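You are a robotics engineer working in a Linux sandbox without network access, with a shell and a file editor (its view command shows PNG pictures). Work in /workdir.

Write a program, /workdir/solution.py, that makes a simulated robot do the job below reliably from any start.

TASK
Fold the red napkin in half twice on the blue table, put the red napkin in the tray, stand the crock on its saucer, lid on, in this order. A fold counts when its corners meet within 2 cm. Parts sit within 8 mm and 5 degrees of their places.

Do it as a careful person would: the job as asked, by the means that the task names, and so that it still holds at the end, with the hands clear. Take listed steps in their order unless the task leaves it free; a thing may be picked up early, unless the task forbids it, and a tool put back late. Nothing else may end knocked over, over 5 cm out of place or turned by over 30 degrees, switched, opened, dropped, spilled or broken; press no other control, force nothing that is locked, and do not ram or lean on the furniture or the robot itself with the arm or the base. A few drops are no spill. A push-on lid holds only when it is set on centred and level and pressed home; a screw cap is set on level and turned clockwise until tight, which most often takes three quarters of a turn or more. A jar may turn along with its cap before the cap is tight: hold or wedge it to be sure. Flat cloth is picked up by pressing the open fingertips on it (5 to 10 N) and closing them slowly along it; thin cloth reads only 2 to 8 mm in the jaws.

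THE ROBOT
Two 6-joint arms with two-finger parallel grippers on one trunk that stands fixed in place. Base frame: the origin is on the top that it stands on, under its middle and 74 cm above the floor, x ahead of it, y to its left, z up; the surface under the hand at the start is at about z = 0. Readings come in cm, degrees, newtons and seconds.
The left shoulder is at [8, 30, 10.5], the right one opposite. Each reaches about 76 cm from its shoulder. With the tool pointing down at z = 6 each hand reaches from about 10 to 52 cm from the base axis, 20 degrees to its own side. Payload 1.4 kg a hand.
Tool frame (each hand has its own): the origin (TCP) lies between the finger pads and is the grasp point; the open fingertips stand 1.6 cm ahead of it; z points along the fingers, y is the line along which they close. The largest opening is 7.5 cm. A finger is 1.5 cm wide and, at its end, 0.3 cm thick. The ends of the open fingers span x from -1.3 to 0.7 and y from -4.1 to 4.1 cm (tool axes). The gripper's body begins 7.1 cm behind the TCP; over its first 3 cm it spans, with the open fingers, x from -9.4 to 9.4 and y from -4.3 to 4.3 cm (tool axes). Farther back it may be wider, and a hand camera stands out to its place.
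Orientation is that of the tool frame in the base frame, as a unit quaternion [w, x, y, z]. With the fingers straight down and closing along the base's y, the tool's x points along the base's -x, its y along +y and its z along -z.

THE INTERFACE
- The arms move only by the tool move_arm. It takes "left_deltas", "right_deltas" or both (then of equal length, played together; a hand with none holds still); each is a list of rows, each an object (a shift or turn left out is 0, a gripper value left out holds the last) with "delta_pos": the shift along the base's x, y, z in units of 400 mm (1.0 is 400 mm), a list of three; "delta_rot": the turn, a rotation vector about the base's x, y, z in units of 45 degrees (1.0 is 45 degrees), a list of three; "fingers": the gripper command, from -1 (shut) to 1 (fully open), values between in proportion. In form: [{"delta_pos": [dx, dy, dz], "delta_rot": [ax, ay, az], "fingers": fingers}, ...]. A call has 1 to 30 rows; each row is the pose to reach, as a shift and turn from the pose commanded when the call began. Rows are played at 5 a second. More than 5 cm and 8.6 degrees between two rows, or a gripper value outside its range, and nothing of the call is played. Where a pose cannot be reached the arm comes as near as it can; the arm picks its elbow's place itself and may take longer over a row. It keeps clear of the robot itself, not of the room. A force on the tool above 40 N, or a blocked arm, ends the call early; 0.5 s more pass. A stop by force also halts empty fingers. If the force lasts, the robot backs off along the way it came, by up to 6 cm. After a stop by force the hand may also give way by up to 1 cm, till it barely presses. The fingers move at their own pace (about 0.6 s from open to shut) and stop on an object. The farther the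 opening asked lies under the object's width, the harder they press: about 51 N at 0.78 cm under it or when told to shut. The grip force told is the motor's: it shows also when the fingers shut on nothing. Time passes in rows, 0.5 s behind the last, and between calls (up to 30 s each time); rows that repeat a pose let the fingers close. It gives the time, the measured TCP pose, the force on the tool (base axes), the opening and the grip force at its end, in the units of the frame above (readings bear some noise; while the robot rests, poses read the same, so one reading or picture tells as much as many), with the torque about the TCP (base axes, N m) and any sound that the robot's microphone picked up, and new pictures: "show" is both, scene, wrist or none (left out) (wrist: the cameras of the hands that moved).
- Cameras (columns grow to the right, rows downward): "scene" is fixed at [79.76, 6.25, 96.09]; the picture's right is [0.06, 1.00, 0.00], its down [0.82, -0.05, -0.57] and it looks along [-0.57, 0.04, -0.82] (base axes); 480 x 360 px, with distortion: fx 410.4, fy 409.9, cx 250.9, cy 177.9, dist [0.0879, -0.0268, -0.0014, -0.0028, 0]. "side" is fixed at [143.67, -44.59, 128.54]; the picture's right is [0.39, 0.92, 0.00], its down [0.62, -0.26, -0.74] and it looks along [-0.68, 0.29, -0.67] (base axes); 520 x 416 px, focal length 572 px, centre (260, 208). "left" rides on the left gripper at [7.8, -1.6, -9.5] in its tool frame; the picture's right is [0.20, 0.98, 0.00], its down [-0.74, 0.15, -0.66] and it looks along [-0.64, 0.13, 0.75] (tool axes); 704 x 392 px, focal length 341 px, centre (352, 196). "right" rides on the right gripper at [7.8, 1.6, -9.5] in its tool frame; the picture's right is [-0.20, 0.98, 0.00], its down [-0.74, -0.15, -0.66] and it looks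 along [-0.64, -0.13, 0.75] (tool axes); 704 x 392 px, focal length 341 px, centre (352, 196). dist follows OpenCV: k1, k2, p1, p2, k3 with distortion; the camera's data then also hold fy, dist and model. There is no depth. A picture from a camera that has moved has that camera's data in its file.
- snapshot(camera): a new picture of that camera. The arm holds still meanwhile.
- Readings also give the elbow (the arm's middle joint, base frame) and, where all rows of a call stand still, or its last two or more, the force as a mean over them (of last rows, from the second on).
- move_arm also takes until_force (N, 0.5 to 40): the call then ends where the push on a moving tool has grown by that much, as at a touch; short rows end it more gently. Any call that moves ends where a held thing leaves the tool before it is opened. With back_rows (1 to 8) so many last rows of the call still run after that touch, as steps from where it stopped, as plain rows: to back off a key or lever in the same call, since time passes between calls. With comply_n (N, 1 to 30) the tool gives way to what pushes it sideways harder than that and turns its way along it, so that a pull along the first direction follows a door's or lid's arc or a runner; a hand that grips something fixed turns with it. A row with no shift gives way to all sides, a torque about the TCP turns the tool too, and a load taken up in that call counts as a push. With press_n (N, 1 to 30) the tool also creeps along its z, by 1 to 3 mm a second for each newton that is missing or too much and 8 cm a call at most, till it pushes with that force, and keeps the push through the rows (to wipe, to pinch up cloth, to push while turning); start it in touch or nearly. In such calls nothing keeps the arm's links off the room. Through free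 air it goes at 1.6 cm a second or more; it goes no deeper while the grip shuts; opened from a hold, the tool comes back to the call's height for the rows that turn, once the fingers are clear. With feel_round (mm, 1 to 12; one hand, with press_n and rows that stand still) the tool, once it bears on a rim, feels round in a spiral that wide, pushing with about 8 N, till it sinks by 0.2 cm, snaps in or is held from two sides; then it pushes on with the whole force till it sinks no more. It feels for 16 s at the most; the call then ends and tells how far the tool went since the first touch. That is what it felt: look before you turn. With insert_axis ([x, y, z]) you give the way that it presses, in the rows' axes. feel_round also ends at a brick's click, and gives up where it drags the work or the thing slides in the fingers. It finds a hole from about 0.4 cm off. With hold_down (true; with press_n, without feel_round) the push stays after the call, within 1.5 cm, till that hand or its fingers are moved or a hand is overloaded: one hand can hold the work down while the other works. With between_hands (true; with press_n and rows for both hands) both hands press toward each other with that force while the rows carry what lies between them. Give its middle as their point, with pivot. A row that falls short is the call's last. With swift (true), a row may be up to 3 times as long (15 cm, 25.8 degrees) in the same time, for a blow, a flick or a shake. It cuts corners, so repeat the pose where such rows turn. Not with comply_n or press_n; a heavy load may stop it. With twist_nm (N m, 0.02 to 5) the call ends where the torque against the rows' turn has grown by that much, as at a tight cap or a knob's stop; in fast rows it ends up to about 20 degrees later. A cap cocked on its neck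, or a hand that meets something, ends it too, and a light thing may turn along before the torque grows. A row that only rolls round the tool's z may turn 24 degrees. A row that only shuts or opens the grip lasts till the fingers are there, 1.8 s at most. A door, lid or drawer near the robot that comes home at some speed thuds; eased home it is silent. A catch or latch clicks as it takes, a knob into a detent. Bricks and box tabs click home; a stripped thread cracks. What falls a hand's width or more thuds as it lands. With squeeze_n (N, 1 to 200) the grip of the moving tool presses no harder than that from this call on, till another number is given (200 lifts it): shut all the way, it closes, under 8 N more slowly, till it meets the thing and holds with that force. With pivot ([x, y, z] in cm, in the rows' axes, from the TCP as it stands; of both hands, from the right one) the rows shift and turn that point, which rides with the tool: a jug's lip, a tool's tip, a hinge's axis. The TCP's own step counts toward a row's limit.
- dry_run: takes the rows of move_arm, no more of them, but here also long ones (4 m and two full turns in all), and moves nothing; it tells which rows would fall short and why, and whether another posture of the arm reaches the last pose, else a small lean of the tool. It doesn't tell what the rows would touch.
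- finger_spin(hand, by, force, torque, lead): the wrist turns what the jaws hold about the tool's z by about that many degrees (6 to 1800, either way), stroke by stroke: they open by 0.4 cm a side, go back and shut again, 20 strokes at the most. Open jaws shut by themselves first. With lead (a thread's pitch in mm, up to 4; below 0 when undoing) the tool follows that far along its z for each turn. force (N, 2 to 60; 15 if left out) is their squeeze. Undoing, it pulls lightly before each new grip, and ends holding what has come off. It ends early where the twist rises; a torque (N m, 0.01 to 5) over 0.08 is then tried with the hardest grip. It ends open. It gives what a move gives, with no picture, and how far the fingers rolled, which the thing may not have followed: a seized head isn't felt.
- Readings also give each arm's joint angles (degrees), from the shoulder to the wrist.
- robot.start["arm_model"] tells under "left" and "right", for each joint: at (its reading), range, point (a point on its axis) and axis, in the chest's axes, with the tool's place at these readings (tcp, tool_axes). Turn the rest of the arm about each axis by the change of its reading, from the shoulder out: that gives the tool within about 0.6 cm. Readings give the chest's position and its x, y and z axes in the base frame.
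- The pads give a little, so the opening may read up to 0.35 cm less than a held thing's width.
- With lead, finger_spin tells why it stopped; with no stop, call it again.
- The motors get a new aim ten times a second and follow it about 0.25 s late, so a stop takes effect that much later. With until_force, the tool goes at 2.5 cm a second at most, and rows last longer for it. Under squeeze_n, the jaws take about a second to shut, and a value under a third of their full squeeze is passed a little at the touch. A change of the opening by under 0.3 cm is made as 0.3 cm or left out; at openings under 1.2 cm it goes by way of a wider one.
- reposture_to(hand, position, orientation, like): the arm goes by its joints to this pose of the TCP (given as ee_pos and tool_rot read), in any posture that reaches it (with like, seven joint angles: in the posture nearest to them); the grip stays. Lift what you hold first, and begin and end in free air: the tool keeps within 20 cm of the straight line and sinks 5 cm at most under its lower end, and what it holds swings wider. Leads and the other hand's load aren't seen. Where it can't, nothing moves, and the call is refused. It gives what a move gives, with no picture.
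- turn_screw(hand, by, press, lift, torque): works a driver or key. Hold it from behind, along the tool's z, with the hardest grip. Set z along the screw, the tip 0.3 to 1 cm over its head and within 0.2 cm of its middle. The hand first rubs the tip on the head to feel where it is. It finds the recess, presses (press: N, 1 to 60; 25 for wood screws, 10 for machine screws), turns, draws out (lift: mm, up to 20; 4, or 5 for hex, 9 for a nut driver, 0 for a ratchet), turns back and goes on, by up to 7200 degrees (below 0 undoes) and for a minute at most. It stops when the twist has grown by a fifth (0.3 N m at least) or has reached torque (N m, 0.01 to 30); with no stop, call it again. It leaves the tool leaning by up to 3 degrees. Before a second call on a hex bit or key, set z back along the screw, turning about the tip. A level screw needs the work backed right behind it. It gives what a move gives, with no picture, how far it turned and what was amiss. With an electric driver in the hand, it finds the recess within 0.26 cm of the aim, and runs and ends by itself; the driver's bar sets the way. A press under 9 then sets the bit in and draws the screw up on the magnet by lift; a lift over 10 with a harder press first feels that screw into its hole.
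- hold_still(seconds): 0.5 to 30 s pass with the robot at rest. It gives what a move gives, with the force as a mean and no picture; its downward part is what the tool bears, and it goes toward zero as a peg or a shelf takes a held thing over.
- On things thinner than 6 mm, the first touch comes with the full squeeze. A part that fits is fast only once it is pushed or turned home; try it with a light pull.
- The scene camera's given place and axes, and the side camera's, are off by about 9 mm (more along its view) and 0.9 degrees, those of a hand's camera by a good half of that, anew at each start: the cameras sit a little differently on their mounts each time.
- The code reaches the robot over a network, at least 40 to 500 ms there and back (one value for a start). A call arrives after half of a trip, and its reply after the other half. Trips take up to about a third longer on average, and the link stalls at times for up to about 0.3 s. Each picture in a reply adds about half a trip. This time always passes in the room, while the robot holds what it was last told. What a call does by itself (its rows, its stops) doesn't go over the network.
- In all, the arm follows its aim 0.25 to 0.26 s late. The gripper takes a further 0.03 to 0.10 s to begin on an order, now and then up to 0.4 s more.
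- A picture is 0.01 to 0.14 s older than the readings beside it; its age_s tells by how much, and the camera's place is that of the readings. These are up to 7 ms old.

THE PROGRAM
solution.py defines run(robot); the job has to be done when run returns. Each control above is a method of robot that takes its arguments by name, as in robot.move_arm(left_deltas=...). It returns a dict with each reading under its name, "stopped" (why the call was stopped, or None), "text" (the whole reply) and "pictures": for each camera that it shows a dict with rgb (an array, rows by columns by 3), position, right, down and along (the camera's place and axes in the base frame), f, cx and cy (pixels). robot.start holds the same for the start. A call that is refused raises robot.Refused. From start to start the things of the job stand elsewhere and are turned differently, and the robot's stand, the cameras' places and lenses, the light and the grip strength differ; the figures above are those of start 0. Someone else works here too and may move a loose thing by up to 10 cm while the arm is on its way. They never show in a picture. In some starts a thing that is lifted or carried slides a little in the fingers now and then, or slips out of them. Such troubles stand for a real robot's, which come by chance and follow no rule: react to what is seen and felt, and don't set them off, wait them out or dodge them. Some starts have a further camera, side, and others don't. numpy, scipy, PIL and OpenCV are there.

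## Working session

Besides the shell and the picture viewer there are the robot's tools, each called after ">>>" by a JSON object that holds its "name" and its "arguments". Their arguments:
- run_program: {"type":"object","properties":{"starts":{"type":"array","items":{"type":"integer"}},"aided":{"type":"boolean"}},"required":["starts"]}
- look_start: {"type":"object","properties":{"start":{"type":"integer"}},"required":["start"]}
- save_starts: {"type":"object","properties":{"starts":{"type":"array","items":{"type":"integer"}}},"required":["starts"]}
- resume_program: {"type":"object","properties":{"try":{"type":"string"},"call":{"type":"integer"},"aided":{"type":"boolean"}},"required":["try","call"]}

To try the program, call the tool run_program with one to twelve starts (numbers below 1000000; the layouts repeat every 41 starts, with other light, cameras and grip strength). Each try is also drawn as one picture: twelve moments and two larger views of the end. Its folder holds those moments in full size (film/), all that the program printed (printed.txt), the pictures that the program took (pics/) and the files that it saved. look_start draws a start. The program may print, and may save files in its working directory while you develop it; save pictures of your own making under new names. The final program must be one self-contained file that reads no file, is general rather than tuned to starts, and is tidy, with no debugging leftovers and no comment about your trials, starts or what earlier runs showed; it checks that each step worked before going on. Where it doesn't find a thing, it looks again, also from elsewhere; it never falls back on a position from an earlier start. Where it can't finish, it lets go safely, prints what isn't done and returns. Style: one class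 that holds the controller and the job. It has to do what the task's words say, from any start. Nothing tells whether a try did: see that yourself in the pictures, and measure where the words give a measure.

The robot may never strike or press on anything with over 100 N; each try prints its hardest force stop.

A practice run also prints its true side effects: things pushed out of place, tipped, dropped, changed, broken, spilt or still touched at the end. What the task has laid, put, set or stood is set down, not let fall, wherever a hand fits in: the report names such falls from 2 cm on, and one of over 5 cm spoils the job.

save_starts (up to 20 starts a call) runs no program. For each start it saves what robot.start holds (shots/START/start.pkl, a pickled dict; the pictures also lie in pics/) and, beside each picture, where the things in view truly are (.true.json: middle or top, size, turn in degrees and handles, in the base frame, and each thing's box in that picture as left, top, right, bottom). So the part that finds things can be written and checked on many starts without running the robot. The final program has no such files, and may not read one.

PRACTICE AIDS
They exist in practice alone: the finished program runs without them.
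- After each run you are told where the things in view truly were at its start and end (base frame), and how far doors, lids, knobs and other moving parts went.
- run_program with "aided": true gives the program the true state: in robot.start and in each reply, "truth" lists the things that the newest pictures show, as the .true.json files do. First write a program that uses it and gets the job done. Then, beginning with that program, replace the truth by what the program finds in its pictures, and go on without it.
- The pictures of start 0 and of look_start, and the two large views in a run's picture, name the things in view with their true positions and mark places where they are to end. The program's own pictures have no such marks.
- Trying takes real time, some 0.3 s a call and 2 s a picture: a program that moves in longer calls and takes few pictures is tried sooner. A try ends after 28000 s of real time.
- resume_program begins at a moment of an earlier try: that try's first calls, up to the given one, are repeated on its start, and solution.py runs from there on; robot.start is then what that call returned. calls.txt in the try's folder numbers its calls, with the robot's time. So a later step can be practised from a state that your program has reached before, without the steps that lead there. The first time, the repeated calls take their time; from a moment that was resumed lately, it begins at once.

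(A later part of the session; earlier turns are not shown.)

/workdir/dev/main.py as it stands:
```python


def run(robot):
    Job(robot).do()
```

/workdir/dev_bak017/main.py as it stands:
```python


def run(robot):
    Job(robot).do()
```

>>> {"name": "run_program", "arguments": {"starts": [492,535,577,624,657,708,776,801,827,888,931,979], "aided": true}}

```text
start 492: the program ran to its end; ended at 425 s after 292 calls; force stops 0; side effects: none; picture: runs/017_start492/film.png
truly, at the start (base frame, cm): red napkin middle [37.9, 9.1, 2.0], its own corners [[44.2, 6.7, 0.1], [40.2, 15.4, 0.1], [29.0, 13.9, 0.2], [40.5, 4.3, 2.8]], 18% lying open; blue table top [19.5, 10.0, 0.0], turned 90.0 degrees; tray tray top [38.0, 45.0, 0.6], turned 90.0 degrees; saucer middle [38.6, -16.1, 0.8], turned 8.0 degrees; soup crock middle [27.6, -35.5, 3.3], turned 54.0 degrees; crock lid middle [14.9, -9.9, 2.0], turned -35.0 degrees; tray middle [38.0, 45.0, 1.1], turned 90.0 degrees
truly, at the end (base frame, cm): red napkin middle [38.0, 43.3, 1.1], its own corners [[44.3, 34.9, 1.0], [44.0, 34.7, 0.7], [43.1, 36.4, 1.6], [44.4, 35.2, 1.7]], 25% lying open; blue table top [19.5, 10.0, 0.0], turned 90.0 degrees; tray tray top [38.0, 45.0, 0.6], turned 90.0 degrees; saucer middle [38.6, -16.1, 0.8], turned 8.0 degrees; soup crock middle [38.3, -16.0, 3.9], turned 91.0 degrees; crock lid middle [38.2, -16.0, 8.4], turned -78.0 degrees; tray middle [38.0, 45.0, 1.1], turned 90.0 degrees

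start 535: the program ran to its end; ended at 497 s after 267 calls; force stops 0; side effects: none; picture: runs/017_start535/film.png
truly, at the start (base frame, cm): red napkin middle [26.7, 14.2, 2.0], its own corners [[33.9, 12.5, 1.0], [28.5, 19.7, 0.1], [17.6, 17.6, 0.1], [30.0, 8.6, 0.7]], 18% lying open; blue table top [14.5, 10.0, 0.0], turned 90.0 degrees; tray tray top [33.0, 45.0, 0.6], turned 90.0 degrees; saucer middle [38.4, -15.5, 0.8], turned 77.0 degrees; soup crock middle [30.6, -33.6, 3.3], turned 150.0 degrees; crock lid middle [13.8, -12.3, 2.0], turned -91.0 degrees; tray middle [33.0, 45.0, 1.1], turned 90.0 degrees
truly, at the end (base frame, cm): red napkin middle [29.5, 12.2, 0.1], its own corners [[46.4, -1.3, 1.0], [17.1, -4.0, 1.6], [12.2, 25.9, 0.1], [41.6, 27.0, 0.1]], 98% lying open; blue table top [14.5, 10.0, 0.0], turned 90.0 degrees; tray tray top [33.1, 45.9, 0.6], turned 92.0 degrees; saucer middle [38.4, -15.5, 0.8], turned 77.0 degrees; soup crock middle [30.6, -33.6, 3.3], turned 150.0 degrees; crock lid middle [13.8, -12.3, 2.0], turned -91.0 degrees; tray middle [33.1, 45.9, 1.1], turned 92.0 degrees

start 577: the program ran to its end; ended at 431 s after 313 calls; force stops 0; side effects: none; picture: runs/017_start577/film.png
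truly, at the start (base frame, cm): red napkin middle [27.0, 7.0, 2.0], its own corners [[31.6, 2.1, 0.3], [31.0, 10.8, 0.1], [20.2, 15.2, 0.1], [25.7, 4.0, 5.0]], 19% lying open; blue table top [14.5, 5.0, 0.0], turned 90.0 degrees; tray tray top [33.0, 40.0, 0.6], turned 90.0 degrees; saucer middle [41.0, -21.2, 0.8], turned -86.0 degrees; soup crock middle [23.4, -40.0, 3.3], turned 66.0 degrees; crock lid middle [20.0, -14.6, 2.0], turned 133.0 degrees; tray middle [33.0, 40.0, 1.1], turned 90.0 degrees
truly, at the end (base frame, cm): red napkin middle [35.0, 39.4, 2.0], its own corners [[39.7, 40.7, 0.7], [41.1, 42.3, 0.7], [43.3, 42.6, 0.7], [44.8, 43.5, 0.7]], 22% lying open; blue table top [14.5, 5.0, 0.0], turned 90.0 degrees; tray tray top [33.0, 40.0, 0.6], turned 90.0 degrees; saucer middle [41.0, -21.2, 0.8], turned -86.0 degrees; soup crock middle [41.3, -21.3, 3.9], turned 110.0 degrees; crock lid middle [41.4, -21.3, 8.4], turned 99.0 degrees; tray middle [33.0, 40.0, 1.1], turned 90.0 degrees

start 624: the program ran to its end; ended at 499 s after 311 calls; force stops 0; side effects: none; picture: runs/017_start624/film.png
truly, at the start (base frame, cm): red napkin middle [28.8, 6.2, 2.5], its own corners [[34.9, 3.1, 0.1], [31.0, 11.3, 0.1], [20.3, 11.7, 0.1], [30.8, 0.3, 2.5]], 17% lying open; blue table top [19.5, 0.0, 0.0], turned 90.0 degrees; tray tray top [38.0, 35.0, 0.6], turned 90.0 degrees; saucer middle [45.0, -30.6, 0.8], turned 159.0 degrees; soup crock middle [22.5, -43.8, 3.3], turned -8.0 degrees; crock lid middle [12.5, -11.4, 2.0], turned 81.0 degrees; tray middle [38.0, 35.0, 1.1], turned 90.0 degrees
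truly, at the end (base frame, cm): red napkin middle [36.2, 1.7, 0.1], its own corners [[52.4, -12.5, 0.5], [23.1, -13.7, 0.9], [20.0, 15.2, 1.1], [50.2, 18.0, 0.1]], 98% lying open; blue table top [19.5, 0.0, 0.0], turned 90.0 degrees; tray tray top [38.0, 35.0, 0.6], turned 90.0 degrees; saucer middle [45.0, -30.6, 0.8], turned 159.0 degrees; soup crock middle [22.5, -43.8, 3.3], turned -8.0 degrees; crock lid middle [12.5, -11.4, 2.0], turned 81.0 degrees; tray middle [38.0, 35.0, 1.1], turned 90.0 degrees

start 657: the program ran to its end; ended at 482 s after 319 calls; force stops 0; side effects: none; picture: runs/017_start657/film.png
truly, at the start (base frame, cm): red napkin middle [27.8, -27.8, 1.6], its own corners [[36.4, -27.3, 1.4], [28.4, -21.0, 0.1], [17.4, -26.3, 0.2], [25.6, -43.5, 0.1]], 28% lying open; blue table top [19.5, -30.0, 0.0], turned 90.0 degrees; tray tray top [38.0, 5.0, 0.6], turned 90.0 degrees; saucer middle [40.2, -73.2, 0.8], turned 6.0 degrees; soup crock middle [24.0, -77.4, 3.3], turned 18.0 degrees; crock lid middle [11.2, -50.1, 2.0], turned 45.0 degrees; tray middle [38.0, 5.0, 1.1], turned 90.0 degrees
truly, at the end (base frame, cm): red napkin middle [27.0, -41.2, 1.5], its own corners [[22.1, -37.7, 0.1], [27.5, -36.9, 0.1], [24.7, -32.8, 0.7], [23.1, -30.5, 1.0]], 23% lying open; blue table top [19.5, -30.0, 0.0], turned 90.0 degrees; tray tray top [38.0, 5.0, 0.6], turned 90.0 degrees; saucer middle [40.2, -73.2, 0.8], turned 6.0 degrees; soup crock middle [40.4, -72.9, 3.9], turned 31.0 degrees; crock lid middle [11.2, -50.1, 2.0], turned 45.0 degrees

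start 708: the program ran to its end; ended at 587 s after 322 calls; force stops 0; side effects: none; picture: runs/017_start708/film.png
truly, at the start (base frame, cm): red napkin middle [35.2, 2.9, 1.9], its own corners [[43.6, 0.9, 0.2], [38.9, 8.4, 0.1], [27.0, 9.9, 0.1], [36.2, -3.7, 0.1]], 19% lying open; blue table top [19.5, 0.0, 0.0], turned 90.0 degrees; tray tray top [38.0, 35.0, 0.6], turned 90.0 degrees; saucer middle [43.8, -29.4, 0.8], turned 123.0 degrees; soup crock middle [23.9, -35.6, 3.3], turned -11.0 degrees; crock lid middle [13.5, -5.7, 2.0], turned 173.0 degrees; tray middle [38.0, 35.0, 1.1], turned 90.0 degrees
truly, at the end (base frame, cm): red napkin middle [38.0, 32.6, 2.1], its own corners [[41.2, 22.2, 2.6], [41.9, 22.6, 2.3], [39.9, 25.8, 0.7], [41.7, 28.0, 0.7]], 16% lying open; blue table top [19.5, 0.0, 0.0], turned 90.0 degrees; tray tray top [38.0, 35.0, 0.6], turned 90.0 degrees; saucer middle [43.8, -29.4, 0.8], turned 123.0 degrees; soup crock middle [23.9, -35.6, 3.3], turned -11.0 degrees; crock lid middle [13.5, -5.7, 2.0], turned 173.0 degrees; tray middle [38.0, 35.0, 1.1], turned 90.0 degrees

start 776: the program ran to its end; ended at 494 s after 321 calls; force stops 0; side effects: none; picture: runs/017_start776/film.png
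truly, at the start (base frame, cm): red napkin middle [27.4, 30.9, 2.1], its own corners [[35.0, 31.0, 0.1], [27.9, 37.2, 0.1], [14.9, 31.1, 0.5], [30.0, 24.7, 2.0]], 19% lying open; blue table top [14.5, 35.0, 0.0], turned 90.0 degrees; tray tray top [33.0, 70.0, 0.6], turned 90.0 degrees; saucer middle [39.9, 7.3, 0.8], turned 17.0 degrees; soup crock middle [36.6, -11.6, 3.3], turned 92.0 degrees; crock lid middle [16.9, 0.7, 2.0], turned -63.0 degrees; tray middle [33.0, 70.0, 1.1], turned 90.0 degrees
truly, at the end (base frame, cm): red napkin middle [37.1, 35.3, 0.1], its own corners [[21.8, 19.6, 0.1], [52.9, 20.0, 0.5], [52.4, 51.2, 0.0], [22.8, 49.0, 1.0]], 98% lying open; blue table top [14.5, 35.0, 0.0], turned 90.0 degrees; tray tray top [33.0, 70.0, 0.6], turned 90.0 degrees; saucer middle [39.9, 7.3, 0.8], turned 17.0 degrees; soup crock middle [36.6, -11.6, 3.3], turned 92.0 degrees; crock lid middle [16.9, 0.7, 2.0], turned -63.0 degrees; tray middle [33.0, 70.0, 1.1], turned 90.0 degrees

start 801: the program ran to its end; ended at 511 s after 262 calls; force stops 0; side effects: none; picture: runs/017_start801/film.png
truly, at the start (base frame, cm): red napkin middle [23.5, 9.1, 2.2], its own corners [[31.4, 7.3, 0.2], [25.5, 14.6, 0.1], [14.1, 13.6, 0.1], [24.4, 2.9, 0.9]], 18% lying open; tray tray top [33.0, 40.0, 0.6], turned 90.0 degrees; saucer middle [41.3, -17.7, 0.8], turned -14.0 degrees; soup crock middle [36.2, -35.7, 3.3], turned -10.0 degrees; crock lid middle [12.6, -13.8, 2.0], turned -51.0 degrees; tray middle [33.0, 40.0, 1.1], turned 90.0 degrees
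truly, at the end (base frame, cm): red napkin middle [31.1, 16.1, 1.6], its own corners [[31.3, 1.4, 0.8], [29.2, 4.6, 3.5], [28.0, 19.0, 4.0], [28.5, 19.2, 3.4]], 24% lying open; blue table top [14.5, 5.0, 0.0], turned 90.0 degrees; tray tray top [33.0, 40.0, 0.6], turned 90.0 degrees; saucer middle [41.3, -17.7, 0.8], turned -14.0 degrees; soup crock middle [36.2, -35.7, 3.3], turned -10.0 degrees; crock lid middle [12.6, -13.8, 2.0], turned -51.0 degrees; tray middle [33.0, 40.0, 1.1], turned 90.0 degrees

start 827: the program ran to its end; ended at 481 s after 239 calls; force stops 0; side effects: none; picture: runs/017_start827/film.png
truly, at the start (base frame, cm): red napkin middle [34.6, 15.0, 1.5], its own corners [[41.6, 14.3, 0.1], [35.3, 20.9, 0.1], [25.5, 19.4, 0.3], [29.6, -0.2, 0.3]], 27% lying open; blue table top [19.5, 10.0, 0.0], turned 90.0 degrees; tray tray top [38.0, 45.0, 0.6], turned 90.0 degrees; saucer middle [42.6, -7.2, 0.8], turned -45.0 degrees; soup crock middle [29.2, -28.7, 3.3], turned 82.0 degrees; crock lid middle [17.0, -13.8, 2.0], turned 163.0 degrees; tray middle [38.0, 45.0, 1.1], turned 90.0 degrees
truly, at the end (base frame, cm): red napkin middle [45.5, 11.9, 0.7], its own corners [[51.9, 4.3, 0.3], [53.4, 2.9, 0.1], [55.2, 3.5, 0.1], [53.7, 20.2, 0.8]], 34% lying open; blue table top [19.5, 10.0, 0.0], turned 90.0 degrees; tray tray top [38.7, 46.1, 0.6], turned 93.0 degrees; saucer middle [42.6, -7.2, 0.8], turned -45.0 degrees; soup crock middle [29.2, -28.7, 3.3], turned 82.0 degrees; crock lid middle [17.0, -13.8, 2.0], turned 163.0 degrees; tray middle [38.7, 46.1, 1.1], turned 93.0 degrees

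start 888: the program ran to its end; ended at 553 s after 367 calls; force stops 0; side effects: none; picture: runs/017_start888/film.png
truly, at the start (base frame, cm): red napkin middle [21.6, 6.6, 1.8], its own corners [[29.5, 5.2, 0.8], [23.6, 12.5, 0.1], [11.5, 9.8, 0.1], [13.8, -6.8, 1.1]], 28% lying open; blue table top [14.5, 5.0, 0.0], turned 90.0 degrees; tray tray top [33.0, 40.0, 0.6], turned 90.0 degrees; saucer middle [41.7, -25.2, 0.8], turned -36.0 degrees; soup crock middle [17.5, -39.3, 3.3], turned -168.0 degrees; crock lid middle [13.4, -12.1, 2.0], turned -25.0 degrees; tray middle [33.0, 40.0, 1.1], turned 90.0 degrees
truly, at the end (base frame, cm): red napkin middle [33.5, 39.2, 1.0], its own corners [[40.0, 31.3, 1.5], [40.7, 31.2, 1.0], [40.9, 31.2, 0.9], [40.4, 33.3, 2.0]], 26% lying open; blue table top [14.5, 5.0, 0.0], turned 90.0 degrees; tray tray top [33.0, 40.0, 0.6], turned 90.0 degrees; saucer middle [41.7, -25.2, 0.8], turned -36.0 degrees; soup crock middle [17.5, -39.3, 3.3], turned -168.0 degrees; crock lid middle [13.4, -12.1, 2.0], turned -25.0 degrees; tray middle [33.0, 40.0, 1.1], turned 90.0 degrees

start 931: the program ran to its end; ended at 483 s after 297 calls; force stops 0; side effects: none; picture: runs/017_start931/film.png
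truly, at the start (base frame, cm): red napkin middle [22.0, 38.1, 2.4], its own corners [[29.4, 37.5, 0.4], [22.9, 43.3, 0.1], [11.9, 41.9, 0.1], [25.4, 33.3, 0.1]], 18% lying open; blue table top [14.5, 35.0, 0.0], turned 90.0 degrees; tray tray top [33.0, 70.0, 0.6], turned 90.0 degrees; saucer middle [39.2, 17.8, 0.8], turned 2.0 degrees; soup crock middle [9.7, -10.1, 3.3], turned 91.0 degrees; crock lid middle [19.3, 14.8, 2.0], turned -178.0 degrees; tray middle [33.0, 70.0, 1.1], turned 90.0 degrees
truly, at the end (base frame, cm): red napkin middle [31.9, -11.4, 0.6], its own corners [[29.4, 8.5, 0.1], [38.8, -6.8, 1.4], [28.8, -31.9, 0.1], [30.0, -4.9, 0.7]], 42% lying open; blue table top [14.5, 35.0, 0.0], turned 90.0 degrees; tray tray top [33.0, 70.0, 0.6], turned 90.0 degrees; saucer middle [39.2, 17.8, 0.8], turned 2.0 degrees; soup crock middle [9.7, -10.1, 3.3], turned 91.0 degrees; crock lid middle [19.3, 14.8, 2.0], turned -178.0 degrees

start 979: the program ran to its end; ended at 482 s after 253 calls; force stops 0; side effects: none; picture: runs/017_start979/film.png
truly, at the start (base frame, cm): red napkin middle [27.5, 12.7, 1.4], its own corners [[35.1, 7.9, 0.3], [32.3, 16.6, 0.1], [19.3, 21.1, 0.1], [14.4, 3.1, 0.1]], 30% lying open; blue table top [14.5, 5.0, 0.0], turned 90.0 degrees; tray tray top [33.0, 40.0, 0.6], turned 90.0 degrees; saucer middle [39.7, -18.0, 0.8], turned 86.0 degrees; soup crock middle [28.7, -45.0, 3.3], turned -110.0 degrees; crock lid middle [12.6, -13.2, 2.0], turned 134.0 degrees; tray middle [33.0, 40.0, 1.1], turned 90.0 degrees
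truly, at the end (base frame, cm): red napkin middle [33.1, 9.6, 0.1], its own corners [[48.4, 25.2, 0.2], [48.0, -5.1, 0.1], [17.9, -5.9, 0.1], [19.5, 23.1, 0.9]], 98% lying open; blue table top [14.5, 5.0, 0.0], turned 90.0 degrees; tray tray top [33.0, 40.1, 0.6], turned 90.0 degrees; saucer middle [33.0, -16.6, 0.8], turned 86.0 degrees; soup crock middle [28.7, -45.0, 3.3], turned -110.0 degrees; crock lid middle [12.6, -13.2, 2.0], turned 134.0 degrees; tray middle [33.0, 40.1, 1.1], turned 90.0 degrees
```

```bash
cd /workdir; for s in 492 535 577 624 657 708 776 801 827 888 931 979; do echo "== $s"; grep "variant\|PAIRS\|NEAT\|FOLD\|TRAY\|X \|STACK\|WATCH\|Error\|RELEASE" runs/017_start$s/log.txt | sed 's/  */ /g; s/, /,/g; s/PAIRS //; s/{.*}//' | cut -c1-130; done
```

```text
== 492
[135 212s] variant 1 0.9 3 drag
[151 238s] RELEASE  lean [16,29]
[151 238s] held [-1.5,-1.5,0.9] b[0.1,0.0] z1.3 [-1.2,2.0,0.6] b[-0.2,-0.1] z0.1
[165 258s] lies [-0.4,-1.1,1.0] b[1.3,-3.1] z0.1 [-0.0,1.0,1.4] b[2.9,-3.5] z0.1
[179 277s] lies [0.4,-0.7,0.6] b[1.1,-3.3] z0.1 [0.2,0.7,1.0] b[3.8,-2.6] z0.1
[179 277s] NEAT no (1.2,30.3)
[179 277s] FOLD1 (1.2,30.3)
[195 301s] RELEASE  lean [28]
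[195 301s] held [-4.2,-0.9,3.4] b[0.0,0.0] z1.2 [-5.0,-1.1,0.4] b[0.0,0.0] z0.1
[209 318s] lies [0.0,0.4,0.4] b[0.2,0.3] z0.3 [-1.6,-1.0,0.8] b[0.0,0.1] z0.1
[222 335s] lies [-0.2,0.6,0.7] b[-0.7,0.9] z0.3 [-1.5,-0.9,0.8] b[-0.9,0.7] z0.1
[222 335s] NEAT no (2.0,2.2)
[222 335s] FOLD2 (2.0,2.2)
[238 367s] lies [-0.3,0.1,0.7] b[-38.9,-7.2] z1.0 [-1.8,-0.7,0.9] b[-39.4,-7.3] z0.7
[238 367s] NEAT yes (1.8,2.1)
[238 367s] TRAY (1.8,2.1) [38.0,43.3,1.1] [38.0,45.0,1.1]
[290 422s] STACK [38.6,-16.1,0.8] [38.2,-16.0,8.4] [38.3,-16.0,3.9]
== 535
[93 167s] X lay_out the napkin slipped out of the fingers
[93 167s] X spread the napkin slipped out of the fingers
== 577
[131 200s] variant 1 2.3 0 hang
[147 223s] RELEASE  lean [18,22]
[147 223s] held [-2.4,-2.2,2.7] b[-0.1,-0.1] z0.3 [-2.3,1.2,4.0] b[-0.1,-0.1] z0.1
[157 235s] lies [-1.0,-1.2,0.1] b[0.0,-0.2] z0.1 [-0.8,-0.3,0.5] b[0.0,-0.2] z0.1
[172 255s] lies [0.2,-0.6,0.0] b[-0.3,-0.4] z0.1 [-0.6,-0.6,0.0] b[-0.3,0.3] z0.1
[172 255s] NEAT yes (0.9,30.9)
[172 255s] FOLD1 (0.9,30.9)
[189 284s] RELEASE  lean [23]
[189 284s] held [-5.3,-1.5,4.6] b[0.1,0.1] z0.1 [-6.5,-0.9,4.4] b[0.3,0.0] z0.1
[197 293s] lies [1.1,-0.1,0.9] b[0.2,0.1] z0.1 [0.4,0.9,0.9] b[0.3,0.1] z0.1
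[208 308s] lies [1.2,0.1,0.6] b[-0.5,-0.4] z0.1 [0.5,0.8,0.7] b[-0.4,-0.4] z0.1
[208 308s] NEAT yes (0.9,1.3)
[208 308s] FOLD2 (0.9,1.3)
[226 343s] lies [1.6,-3.5,0.0] b[-50.2,-6.8] z0.7 [2.3,-3.4,0.0] b[-49.7,-7.6] z0.7
[226 343s] NEAT no (2.1,5.8)
[226 343s] TRAY (2.1,5.8) [35.0,39.4,2.0] [33.0,40.0,1.1]
[311 428s] STACK [41.0,-21.2,0.8] [41.4,-21.3,8.4] [41.3,-21.3,3.9]
== 624
[138 224s] variant 0 2.3 3 hang
[154 245s] RELEASE  lean [21,20]
[154 245s] held [-2.4,-0.8,2.7] b[0.1,-0.1] z0.1 [-0.7,2.5,1.4] b[-0.2,-0.2] z0.1
[168 265s] lies [-0.4,0.5,0.0] b[0.1,-0.1] z0.1 [0.6,1.9,1.7] b[-0.1,-0.2] z0.1
[184 288s] lies [-0.1,0.6,0.0] b[0.2,-0.7] z0.1 [1.0,1.5,1.4] b[0.4,0.2] z0.1
[184 288s] NEAT yes (2.3,30.4)
[184 288s] FOLD1 (2.3,30.4)
== 657
[124 202s] X spread a place is out of reach
[146 234s] variant 0 0.9 0 drag
[162 255s] RELEASE  lean [39,11]
[162 255s] held [-3.9,-1.2,1.7] b[0.9,-0.3] z0.8 [-2.9,1.2,1.0] b[0.3,-0.0] z0.1
[174 271s] lies [-1.9,0.2,-0.2] b[1.7,1.1] z0.6 [-1.3,0.8,0.1] b[0.3,0.9] z0.1
[191 293s] lies [-0.7,-0.0,0.1] b[1.8,0.5] z0.1 [-1.2,0.9,0.1] b[0.5,1.0] z0.1
[191 293s] NEAT no (1.5,29.5)
[191 293s] FOLD1 (1.5,29.5)
[206 318s] RELEASE  lean [30]
[206 318s] held [-4.2,-1.5,3.2] b[0.0,0.0] z0.1 [-3.8,-0.8,3.3] b[0.0,0.0] z0.2
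[212 324s] lies [0.2,-1.2,1.1] b[0.0,0.0] z0.1 [0.6,-0.2,0.9] b[0.0,0.0] z0.2
[221 337s] lies [0.3,-1.0,0.5] b[-0.7,0.4] z0.1 [1.0,0.2,0.5] b[-0.9,0.2] z0.2
[221 337s] NEAT yes (1.5,1.7)
[221 337s] FOLD2 (1.5,1.7)
[240 373s] lies [-0.0,-1.6,1.0] b[-36.1,-4.7] z0.7 [-0.7,-0.3,0.4] b[-35.8,-4.7] z0.8
[240 373s] NEAT no (1.4,2.0)
[240 373s] TRAY (1.4,2.0) [39.3,4.8,1.0] [38.0,5.0,1.1]
[277 412s] X move the lid cannot be reached
[277 412s] X stack the lid cannot be reached
[311 467s] X draw_out the napkin could not be pinched
[311 467s] X spread the napkin could not be pinched
== 708
[98 186s] X lay_out the napkin slipped out of the fingers
[98 186s] X spread the napkin slipped out of the fingers
[205 395s] variant 1 0.9 0 drag
[233 434s] RELEASE  lean [18,22]
[233 434s] held [-3.0,-0.7,1.3] b[1.2,0.1] z0.4 [-0.2,1.4,0.9] b[-0.1,0.2] z1.0
[245 452s] lies [-2.1,0.0,0.6] b[1.6,0.6] z0.5 [1.6,1.2,0.0] b[0.1,0.2] z0.8
[261 478s] lies [-1.1,0.8,0.4] b[2.1,-0.0] z0.4 [1.8,1.3,-0.6] b[0.6,0.7] z0.8
[261 478s] NEAT no (2.3,30.6)
[261 478s] FOLD1 (2.3,30.6)
[277 510s] RELEASE  lean [31]
[277 510s] held [-2.1,-3.0,3.0] b[-0.0,0.4] z0.2 [-3.4,-3.7,3.5] b[0.1,0.5] z0.8
[287 522s] lies [-1.2,-2.6,2.3] b[-0.0,0.4] z0.2 [-3.3,-2.6,3.4] b[0.1,0.5] z0.8
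[299 541s] lies [-1.4,-2.3,1.9] b[-1.1,0.7] z0.1 [-4.1,-2.7,1.4] b[-1.0,0.8] z0.9
[299 541s] NEAT yes (2.4,5.5)
[299 541s] FOLD2 (2.4,5.5)
[318 581s] lies [-3.6,-1.3,-1.9] b[-33.9,-13.2] z2.6 [-5.4,-0.2,-1.6] b[-35.6,-10.8] z2.3
[318 581s] X to_tray the napkin did not get into the tray
== 776
== 801
[103 191s] variant 1 2.3 0 hang
[119 218s] RELEASE  lean [20,19]
[119 218s] held [-2.6,-1.6,2.3] b[-0.1,0.1] z0.1 [-2.3,2.2,3.0] b[0.5,-0.1] z0.9
[131 239s] lies [0.4,-0.4,0.6] b[-0.1,0.1] z0.1 [-0.7,0.6,-0.1] b[0.6,-0.1] z0.6
[146 266s] lies [0.5,-0.3,0.6] b[-0.6,-0.5] z0.1 [-0.3,0.5,0.1] b[0.7,0.4] z0.2
[146 266s] NEAT yes (0.8,29.9)
[146 266s] FOLD1 (0.8,29.9)
== 827
[151 316s] variant 1 0.9 0 drag
[167 348s] RELEASE  lean [20,30]
[167 348s] held [-2.2,-0.6,2.7] b[0.0,0.0] z0.1 [-4.1,0.5,2.0] b[0.2,0.1] z0.1
[179 370s] lies [-0.3,-0.8,0.5] b[0.2,0.2] z0.1 [-2.3,-0.2,0.1] b[1.3,-0.2] z0.1
[196 402s] lies [0.0,-0.7,0.5] b[-0.3,-0.2] z0.1 [-2.0,-0.4,0.0] b[1.9,0.8] z0.1
[196 402s] NEAT yes (2.0,30.5)
[196 402s] FOLD1 (2.0,30.5)
[211 432s] RELEASE  lean [23]
[211 432s] held [-16.8,1.3,0.4] b[0.0,0.2] z0.1 [-4.7,-1.5,4.4] b[0.2,0.2] z0.1
[221 448s] lies [-16.8,1.3,0.7] b[0.0,0.2] z0.1 [-1.8,-1.6,2.3] b[0.1,0.3] z0.1
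[237 476s] lies [-16.8,0.1,0.7] b[-0.9,1.4] z0.1 [-1.5,-1.4,0.2] b[-0.6,1.6] z0.1
[237 476s] NEAT no (16.0,17.3)
[237 476s] FOLD2 (16.0,17.3)
== 888
[119 184s] variant 0 0.9 3 drag
[135 209s] RELEASE  lean [20,23]
[135 209s] held [-2.9,-1.6,1.5] b[0.1,-0.0] z0.1 [-2.4,1.0,-0.3] b[0.5,-0.1] z0.8
[149 227s] lies [-1.7,-1.3,0.2] b[0.3,-1.4] z0.1 [-0.6,0.0,0.5] b[2.7,-2.1] z0.8
[166 251s] lies [-1.6,-1.1,0.2] b[-0.0,-1.9] z0.1 [-0.3,-0.4,0.2] b[3.0,-1.0] z0.8
[166 251s] NEAT no (2.0,29.6)
[166 251s] FOLD1 (2.0,29.6)
[265 404s] variant 1 0.9 0 drag
[281 429s] RELEASE  lean [19,22]
[281 429s] held [-2.1,-1.7,0.6] b[0.2,-0.0] z0.3 [-1.9,1.2,1.2] b[0.4,0.1] z0.4
[293 445s] lies [-0.5,-0.8,1.4] b[0.2,-0.2] z0.5 [-1.4,0.9,0.8] b[1.0,-0.6] z0.4
[310 469s] lies [0.2,-0.2,0.6] b[-0.2,-0.6] z0.5 [-0.6,0.9,0.2] b[1.1,0.2] z0.6
[310 469s] NEAT yes (1.1,29.8)
[310 469s] FOLD1 (1.1,29.8)
[325 491s] RELEASE  lean [21]
[325 491s] held [-4.9,-1.5,4.6] b[0.0,0.0] z0.6 [-4.9,-1.5,3.2] b[0.0,0.0] z0.8
[335 501s] lies [-0.2,-0.1,1.3] b[0.0,0.0] z0.6 [-0.6,-0.8,2.6] b[0.2,0.1] z0.5
[347 517s] lies [0.1,0.1,0.6] b[-0.7,0.5] z0.3 [-0.5,-0.1,1.4] b[0.3,1.0] z0.4
[347 517s] NEAT yes (1.1,1.6)
[347 517s] FOLD2 (1.1,1.6)
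[365 549s] lies [-0.1,-0.9,0.6] b[-35.9,-7.3] z0.9 [-2.1,-0.2,1.0] b[-34.9,-7.0] z1.0
[365 549s] NEAT yes (2.1,2.4)
[365 549s] TRAY (2.1,2.4) [33.5,39.2,1.0] [33.0,40.0,1.1]
== 931
[153 247s] variant 1 2.3 3 hang
[169 273s] RELEASE  lean [21,20]
[169 273s] held [-3.5,-0.9,4.5] b[0.2,0.1] z0.1 [-1.3,1.0,2.3] b[0.1,-0.0] z0.1
[181 288s] lies [-1.1,0.8,0.5] b[0.3,0.1] z0.1 [1.8,0.7,0.3] b[0.2,-0.2] z0.1
[195 308s] lies [-0.7,1.0,0.3] b[-0.2,-0.4] z0.1 [2.2,0.8,0.0] b[-0.2,0.2] z0.1
[195 308s] NEAT no (2.3,30.6)
[195 308s] FOLD1 (2.3,30.6)
[212 337s] RELEASE  lean [21]
[212 337s] held [-2.6,4.7,4.3] b[0.2,-0.2] z0.5 [-2.1,3.3,6.7] b[0.2,-0.2] z0.1
[224 351s] lies [-0.3,2.8,1.2] b[0.2,-0.4] z0.4 [2.8,1.4,1.0] b[0.2,-0.3] z0.1
[237 368s] lies [-0.2,2.9,1.1] b[-0.7,0.3] z0.4 [2.8,1.2,0.9] b[-0.6,0.5] z0.1
[237 368s] NEAT yes (3.4,3.9)
[237 368s] FOLD2 (3.4,3.9)
[259 415s] lies [-7.1,-3.5,-1.9] b[74.9,4.7] z2.6 [-7.6,-13.4,-2.3] b[77.0,11.3] z3.0
[259 415s] X to_tray the napkin did not get into the tray
== 979
[99 202s] WATCH 
[117 228s] variant 0 2.3 0 hang
[133 259s] RELEASE  lean [21,21]
[133 259s] held [-2.3,-1.1,2.7] b[-0.1,-0.6] z0.4 [-3.7,1.7,1.4] b[0.8,-0.6] z0.1
[143 275s] lies [-0.4,-1.2,0.1] b[0.0,-0.9] z0.1 [-1.5,1.0,1.6] b[0.9,-0.8] z0.1
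[157 297s] lies [-0.6,-1.4,-0.2] b[-0.5,-1.3] z0.4 [-0.6,-0.3,1.3] b[0.7,-0.3] z0.1
[157 297s] NEAT yes (1.5,29.9)
[157 297s] FOLD1 (1.5,29.9)
```

```bash
cd /workdir; wc -l dev/p*.py dev/main.py; cat dev/p1_geom.py dev/p3_cloth.py
```

```text
  132 dev/p1_geom.py
  239 dev/p2_vision.py
  127 dev/p3_cloth.py
  397 dev/p4_base.py
  429 dev/p5_spread.py
  143 dev/p6_fold.py
  144 dev/p7_crock.py
   36 dev/p8_job.py
    4 dev/main.py
 1651 total
import math
from collections import namedtuple

import cv2
import numpy as np
from scipy import ndimage, optimize, spatial
from scipy.spatial.transform import Rotation

HANDS = ("left", "right")
OTHER = {"left": "right", "right": "left"}
MIRROR = {"left": np.ones(6), "right": np.array([-1.0, 1, 1, 1, -1, -1])}
UP = np.array([0.0, 0.0, 1.0])
DOWN = np.diag([-1.0, 1.0, -1.0])
BASE = {"left": np.array([6.0, 30.0]), "right": np.array([6.0, -30.0])}
# Balls that cover the gripper, its camera and its fingers (tool frame: x, y, z, radius).
GRIPPER = np.array([[-4.4, 0, -16.6, 5.5], [-4.4, 0, -10, 5.5], [3, 0, -12, 3], [9, 0, -11.5, 3],
                    [-2, 0, -4.5, 4.5], [0, 0, 0, 1.6]])
APART = 5.5  # least gap between the two arms
POLE = np.array([[0, 0, z, 5.0] for z in range(0, 80, 8)])


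def vec(*a):
    return np.array(a, float)


def unit(v):
    v = np.asarray(v, float)
    return v / max(np.linalg.norm(v), 1e-9)


def turn(axis, degrees):
    return Rotation.from_rotvec(unit(axis) * math.radians(degrees)).as_matrix()


def rotvec(R):
    return Rotation.from_matrix(R).as_rotvec(degrees=True)


def from_quat(q):
    return Rotation.from_quat([q[1], q[2], q[3], q[0]]).as_matrix()


def to_quat(R):
    q = Rotation.from_matrix(R).as_quat()
    return [float(q[3]), float(q[0]), float(q[1]), float(q[2])]


def heading(v):
    return math.degrees(math.atan2(v[1], v[0]))


def wrap(a, period=360.0):
    return (a + period / 2) % period - period / 2


def tool(yaw, lean=0.0, toward=None):
    """Tool frame turned by yaw about the vertical, its fingers leaning toward a heading."""
    toward = math.radians(yaw if toward is None else toward)
    return turn([math.sin(toward), -math.cos(toward), 0], lean) @ turn(UP, yaw) @ DOWN


def dipped(R, low):
    """The tool tilted so that its finger toward a level vector is the lower one, by as many degrees as that is long."""
    return turn(np.cross(UP, R[:, 1]), low[:2] @ R[:2, 1]) @ R


def aligned(x, z):
    """The tool frame with this x whose fingers point as nearly as can be along z."""
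    x = unit(x)
    z = unit(z - (z @ x) * x)
    return np.column_stack([x, np.cross(z, x), z])


def joints(hand, p, R):
    """Base, shoulder, elbow, wrist pitch, wrist yaw and roll angles of a tool pose; out of reach, the arm is straight."""
    x, z = R[:, 0], R[:, 2]
    w = p - 4.4 * x - 16.63 * z
    az = math.atan2(w[1] - BASE[hand][1], w[0] - BASE[hand][0])
    rad, lat = vec(math.cos(az), math.sin(az), 0), vec(-math.sin(az), math.cos(az), 0)
    pitch = math.atan2(z @ rad, z[2]) % (2 * math.pi)
    r = math.hypot(*(w[:2] - BASE[hand])) - 2.0 - 7.4 * math.sin(pitch)
    h = w[2] - 10.5 - 7.4 * math.cos(pitch)
    bend = math.acos(max(-1.0, min(1.0, (r * r + h * h - 26.4 ** 2 - 25.22 ** 2) / (2 * 26.4 * 25.22))))
    shoulder = math.atan2(r, h) - math.atan2(25.22 * math.sin(bend), 26.4 + 25.22 * math.cos(bend))
    elbow = bend + math.radians(13.76)
    x0 = math.cos(pitch) * rad - math.sin(pitch) * UP
    roll = math.atan2(x @ np.cross(z, x0), x @ x0)
    return np.degrees([az, shoulder, elbow, pitch - shoulder - elbow, math.asin(np.clip(z @ lat, -1, 1)), roll])


def forward(hand, q):
    """Tool pose at the angles that joints() gives."""
    az, shoulder, elbow, wrist, side, roll = np.radians(q)
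    rad, lat = vec(math.cos(az), math.sin(az), 0), vec(-math.sin(az), math.cos(az), 0)
    link = lambda a: math.sin(a) * rad + math.cos(a) * UP
    pitch = shoulder + elbow + wrist
    w = vec(*BASE[hand], 10.5) + 2 * rad + 26.4 * link(shoulder)
    w = w + 25.22 * link(shoulder + elbow - math.radians(13.76)) + 7.4 * link(pitch)
    z = math.cos(side) * link(pitch) + math.sin(side) * lat
    x0 = link(pitch + math.pi / 2)
    x = math.cos(roll) * x0 + math.sin(roll) * np.cross(z, x0)
    return w + 4.4 * x + 16.63 * z, np.column_stack([x, np.cross(z, x), z])


def slack(q):
    """Degrees between joint angles and their nearest limit."""
    return min(140 - abs(q[0]), q[1] + 35, 112 - q[1], q[2] - 30, 170 - q[2],
               87 - abs(q[3]), 85 - abs(q[4]), 117 - abs(q[5]))


def body(hand, q):
    """The arm as balls: rows of x, y, z and radius."""
    az, shoulder, elbow = np.radians(q[:3])
    rad = vec(math.cos(az), math.sin(az), 0)
    link = lambda a: math.sin(a) * rad + math.cos(a) * UP
    s = vec(*BASE[hand], 10.5) + 2 * rad
    e = s + 26.4 * link(shoulder)
    w = e + 25.22 * link(shoulder + elbow - math.radians(13.76))
    p, R = forward(hand, q)
    arm = [s, (s + e) / 2, e, (2 * e + w) / 3, (e + 2 * w) / 3, w]
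    return np.vstack([np.c_[arm, np.full(6, 5.5)], np.c_[p + GRIPPER[:, :3] @ R.T, GRIPPER[:, 3]]])


def gap(a, b):
    """Least distance between two sets of balls."""
    return (np.linalg.norm(a[:, None, :3] - b[None, :, :3], axis=2) - a[:, None, 3] - b[None, :, 3]).min()


def unhindered(hand, q):
    """Whether the arm, in this posture, keeps off its own base and the robot's pole."""
    balls = body(hand, q)
    return gap(balls[7:], np.vstack([balls[:2], [*BASE[hand], 4, 5]])) > 0.1 and gap(balls[2:], POLE) > 3.5


# ---------------------------------------------------------------- the napkin

SIDE = 31.4
CELL, CELLS = 0.25, 320  # the grid on which the napkin is mapped
FAR, NEAR = (0, 3), (1, 2)  # the left and the right corner of a side
Shape = namedtuple("Shape", "cells rim area")  # the napkin as it lies, seen from above


def table_top(views):
    """The coarse map of how far each point lies inside the blue table's edge."""
    votes = sum(overhead(v, ("table",), 0)[0] * (1 if v["name"] in HANDS else 0.2) for v in views)
    blue = cv2.morphologyEx((votes > 0.9).astype(np.uint8), cv2.MORPH_OPEN, np.ones((9, 9), np.uint8))
    count, labels, stats, _ = cv2.connectedComponentsWithStats(blue)
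    cells = np.argwhere(labels == 1 + stats[1:, cv2.CC_STAT_AREA].argmax())[:, ::-1]
    top = cv2.fillConvexPoly(np.zeros_like(blue), cv2.convexHull(cells.astype(np.int32)), 1)
    return cv2.distanceTransform(top, cv2.DIST_L2, 3) * MAP_STEP - 1


def distance_to(name, place, xy):
    """Level distance from points to a rigid thing; negative inside it."""
    if name in RIMS:
        return np.linalg.norm(xy - place[:2], axis=-1) - SIZES[name][0]
    local = np.abs((xy - place[:2]) @ turn(UP, place[2])[:2, :2]) - TRAY[0] - vec(1, -1) * place[3]
    return np.linalg.norm(np.maximum(local, 0), axis=-1) + np.minimum(local.max(-1), 0)


def cloth_evidence(view, points, hidden):
    """For a grid of points: how well the picture shows them, and whether as napkin or as bare table."""
    uv, depth = project(view, points)
    sight = view["at"] - points
    far = np.linalg.norm(sight, axis=2)
    t = sample(view["tints"], uv)
    seen = (sample(view["free"], uv) > 0) & (depth > 3) & (sight[..., 2] > 0.45 * far)
    for x, y, z, radius in hidden:
        along = np.clip(((vec(x, y, z) - points) * sight).sum(2) / far ** 2, 0, 1)
        seen &= np.linalg.norm(points + along[..., None] * sight - vec(x, y, z), axis=2) > radius
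    warmth = t[..., 0] - t[..., 1]
    red = (sample(view["is"]["red"], uv) > 0.5) & seen
    red = cv2.morphologyEx(red.astype(np.uint8), cv2.MORPH_OPEN, np.ones((2, 2), np.uint8))
    near_red = cv2.distanceTransform(1 - red, cv2.DIST_L2, 3) * CELL < 1.9
    cloth = seen & ((red > 0) | near_red & (warmth > 0.2) & (t[..., 1] > -0.36) & (t[..., 2] > -1.5))
    bare = seen & ~cloth & (t[..., 2] > -1.0)
    quality = view["f"] / far * (sight[..., 2] / far) ** 2
    return quality * cloth, quality * bare


def silhouette(cloth, bare):
    """Mask of the largest patch where the evidence speaks for the napkin."""
    square = np.ones((3, 3), np.uint8)
    mask = cv2.morphologyEx((cloth > bare).astype(np.uint8), cv2.MORPH_CLOSE, square)
    mask = cv2.morphologyEx(ndimage.binary_fill_holes(mask).astype(np.uint8), cv2.MORPH_OPEN, square)
    count, labels, stats, _ = cv2.connectedComponentsWithStats(cv2.dilate(mask, square))
    return mask * (labels == 1 + stats[1:, cv2.CC_STAT_AREA].argmax()) if count > 1 else mask


def shape_of(xy, mask):
    contours = cv2.findContours(mask, cv2.RETR_EXTERNAL, cv2.CHAIN_APPROX_NONE)[0]
    return Shape(xy[mask > 0], xy[0, 0] + CELL * np.vstack(contours)[:, 0, ::-1], mask.sum() * CELL ** 2)


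def pointed(shape):
    """How far each point of the outline juts out: 0 on a straight edge and 1 at a square corner."""
    around = spatial.cKDTree(shape.cells).query_ball_point(shape.rim, 4.0, return_length=True) * CELL ** 2
    return np.clip(2 - around / (4 * math.pi), 0, 1)


def inward(shape, point):
    """The way from a point of the outline into the cloth."""
    return unit(shape.cells[np.linalg.norm(shape.cells - point, axis=1) < 5].mean(0) - point)


def nearest(points, point):
    return points[np.linalg.norm(points - point, axis=1).argmin()]


def corners(shape, ahead):
    """Corners of the four straight sides that fit the outline: far left, near left, near right, far right."""
    rim = shape.rim
    box = cv2.boxPoints(cv2.minAreaRect(rim.astype(np.float32))).astype(float)
    for reach in (2.5, 1.2, 0.7):
        lines = []
        for a, b in zip(box, np.roll(box, -1, 0)):
            along = unit(b - a)
            s, off = (rim - a) @ along, (rim - a) @ (-along[1], along[0])
            used = (s > 1) & (s < np.linalg.norm(b - a) - 1) & (np.abs(off) < reach)
            if used.sum() > 12:
                fit = cv2.fitLine(rim[used].astype(np.float32), cv2.DIST_L1, 0, 0.01, 0.01)[:, 0].astype(float)
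                if abs(fit[:2] @ along) > 0.95:
                    along, a = fit[:2], fit[2:]
            normal = vec(-along[1], along[0])
            normal *= np.sign(normal @ (a - box.mean(0)))
            lines.append([*normal, normal @ a + CELL / 2])
        lines = np.array(lines)
        box = np.array([np.linalg.lstsq(lines[[k - 1, k], :2], lines[[k - 1, k], 2], rcond=None)[0] for k in range(4)])
    box = box[np.argsort([heading(c - box.mean(0)) for c in box])]
    return np.roll(box, -np.argmax([unit(box[k] - box[(k + 1) % 4]) @ ahead[:2] for k in range(4)]), 0)


def sides(box):
    """Lengths of the left, near, right and far side."""
    return np.linalg.norm(box - np.roll(box, -1, 0), axis=1)


def blunt(shape, box):
    """How far the cloth falls short of each corner."""
    return np.array([np.linalg.norm(nearest(shape.rim, c) - c) for c in box])


def ragged(rim, box):
    """How far points of the outline stray from the four sides."""
    polygon = box.astype(np.float32)
    return np.percentile([abs(cv2.pointPolygonTest(polygon, (float(x), float(y)), True)) for x, y in rim], 98)


def diagonal(box, k):
    """The way from a corner into the cloth."""
    return unit(unit(box[k - 1] - box[k]) + unit(box[(k + 1) % 4] - box[k]))


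def drift(before, after, point):
    """How well the pattern round a point is found again in a later picture, and how far it has shifted."""
    def patch(view, half):
        return sample(view["is"]["red"].astype(np.float32), project(view, plane(point - half, 0.1, (20 * half + 1,) * 2, 0.3))[0])
    fit = cv2.matchTemplate(patch(after, 10), patch(before, 5), cv2.TM_CCOEFF_NORMED)
    return fit.max(), 0.1 * np.array(np.unravel_index(fit.argmax(), fit.shape)) - 5
```

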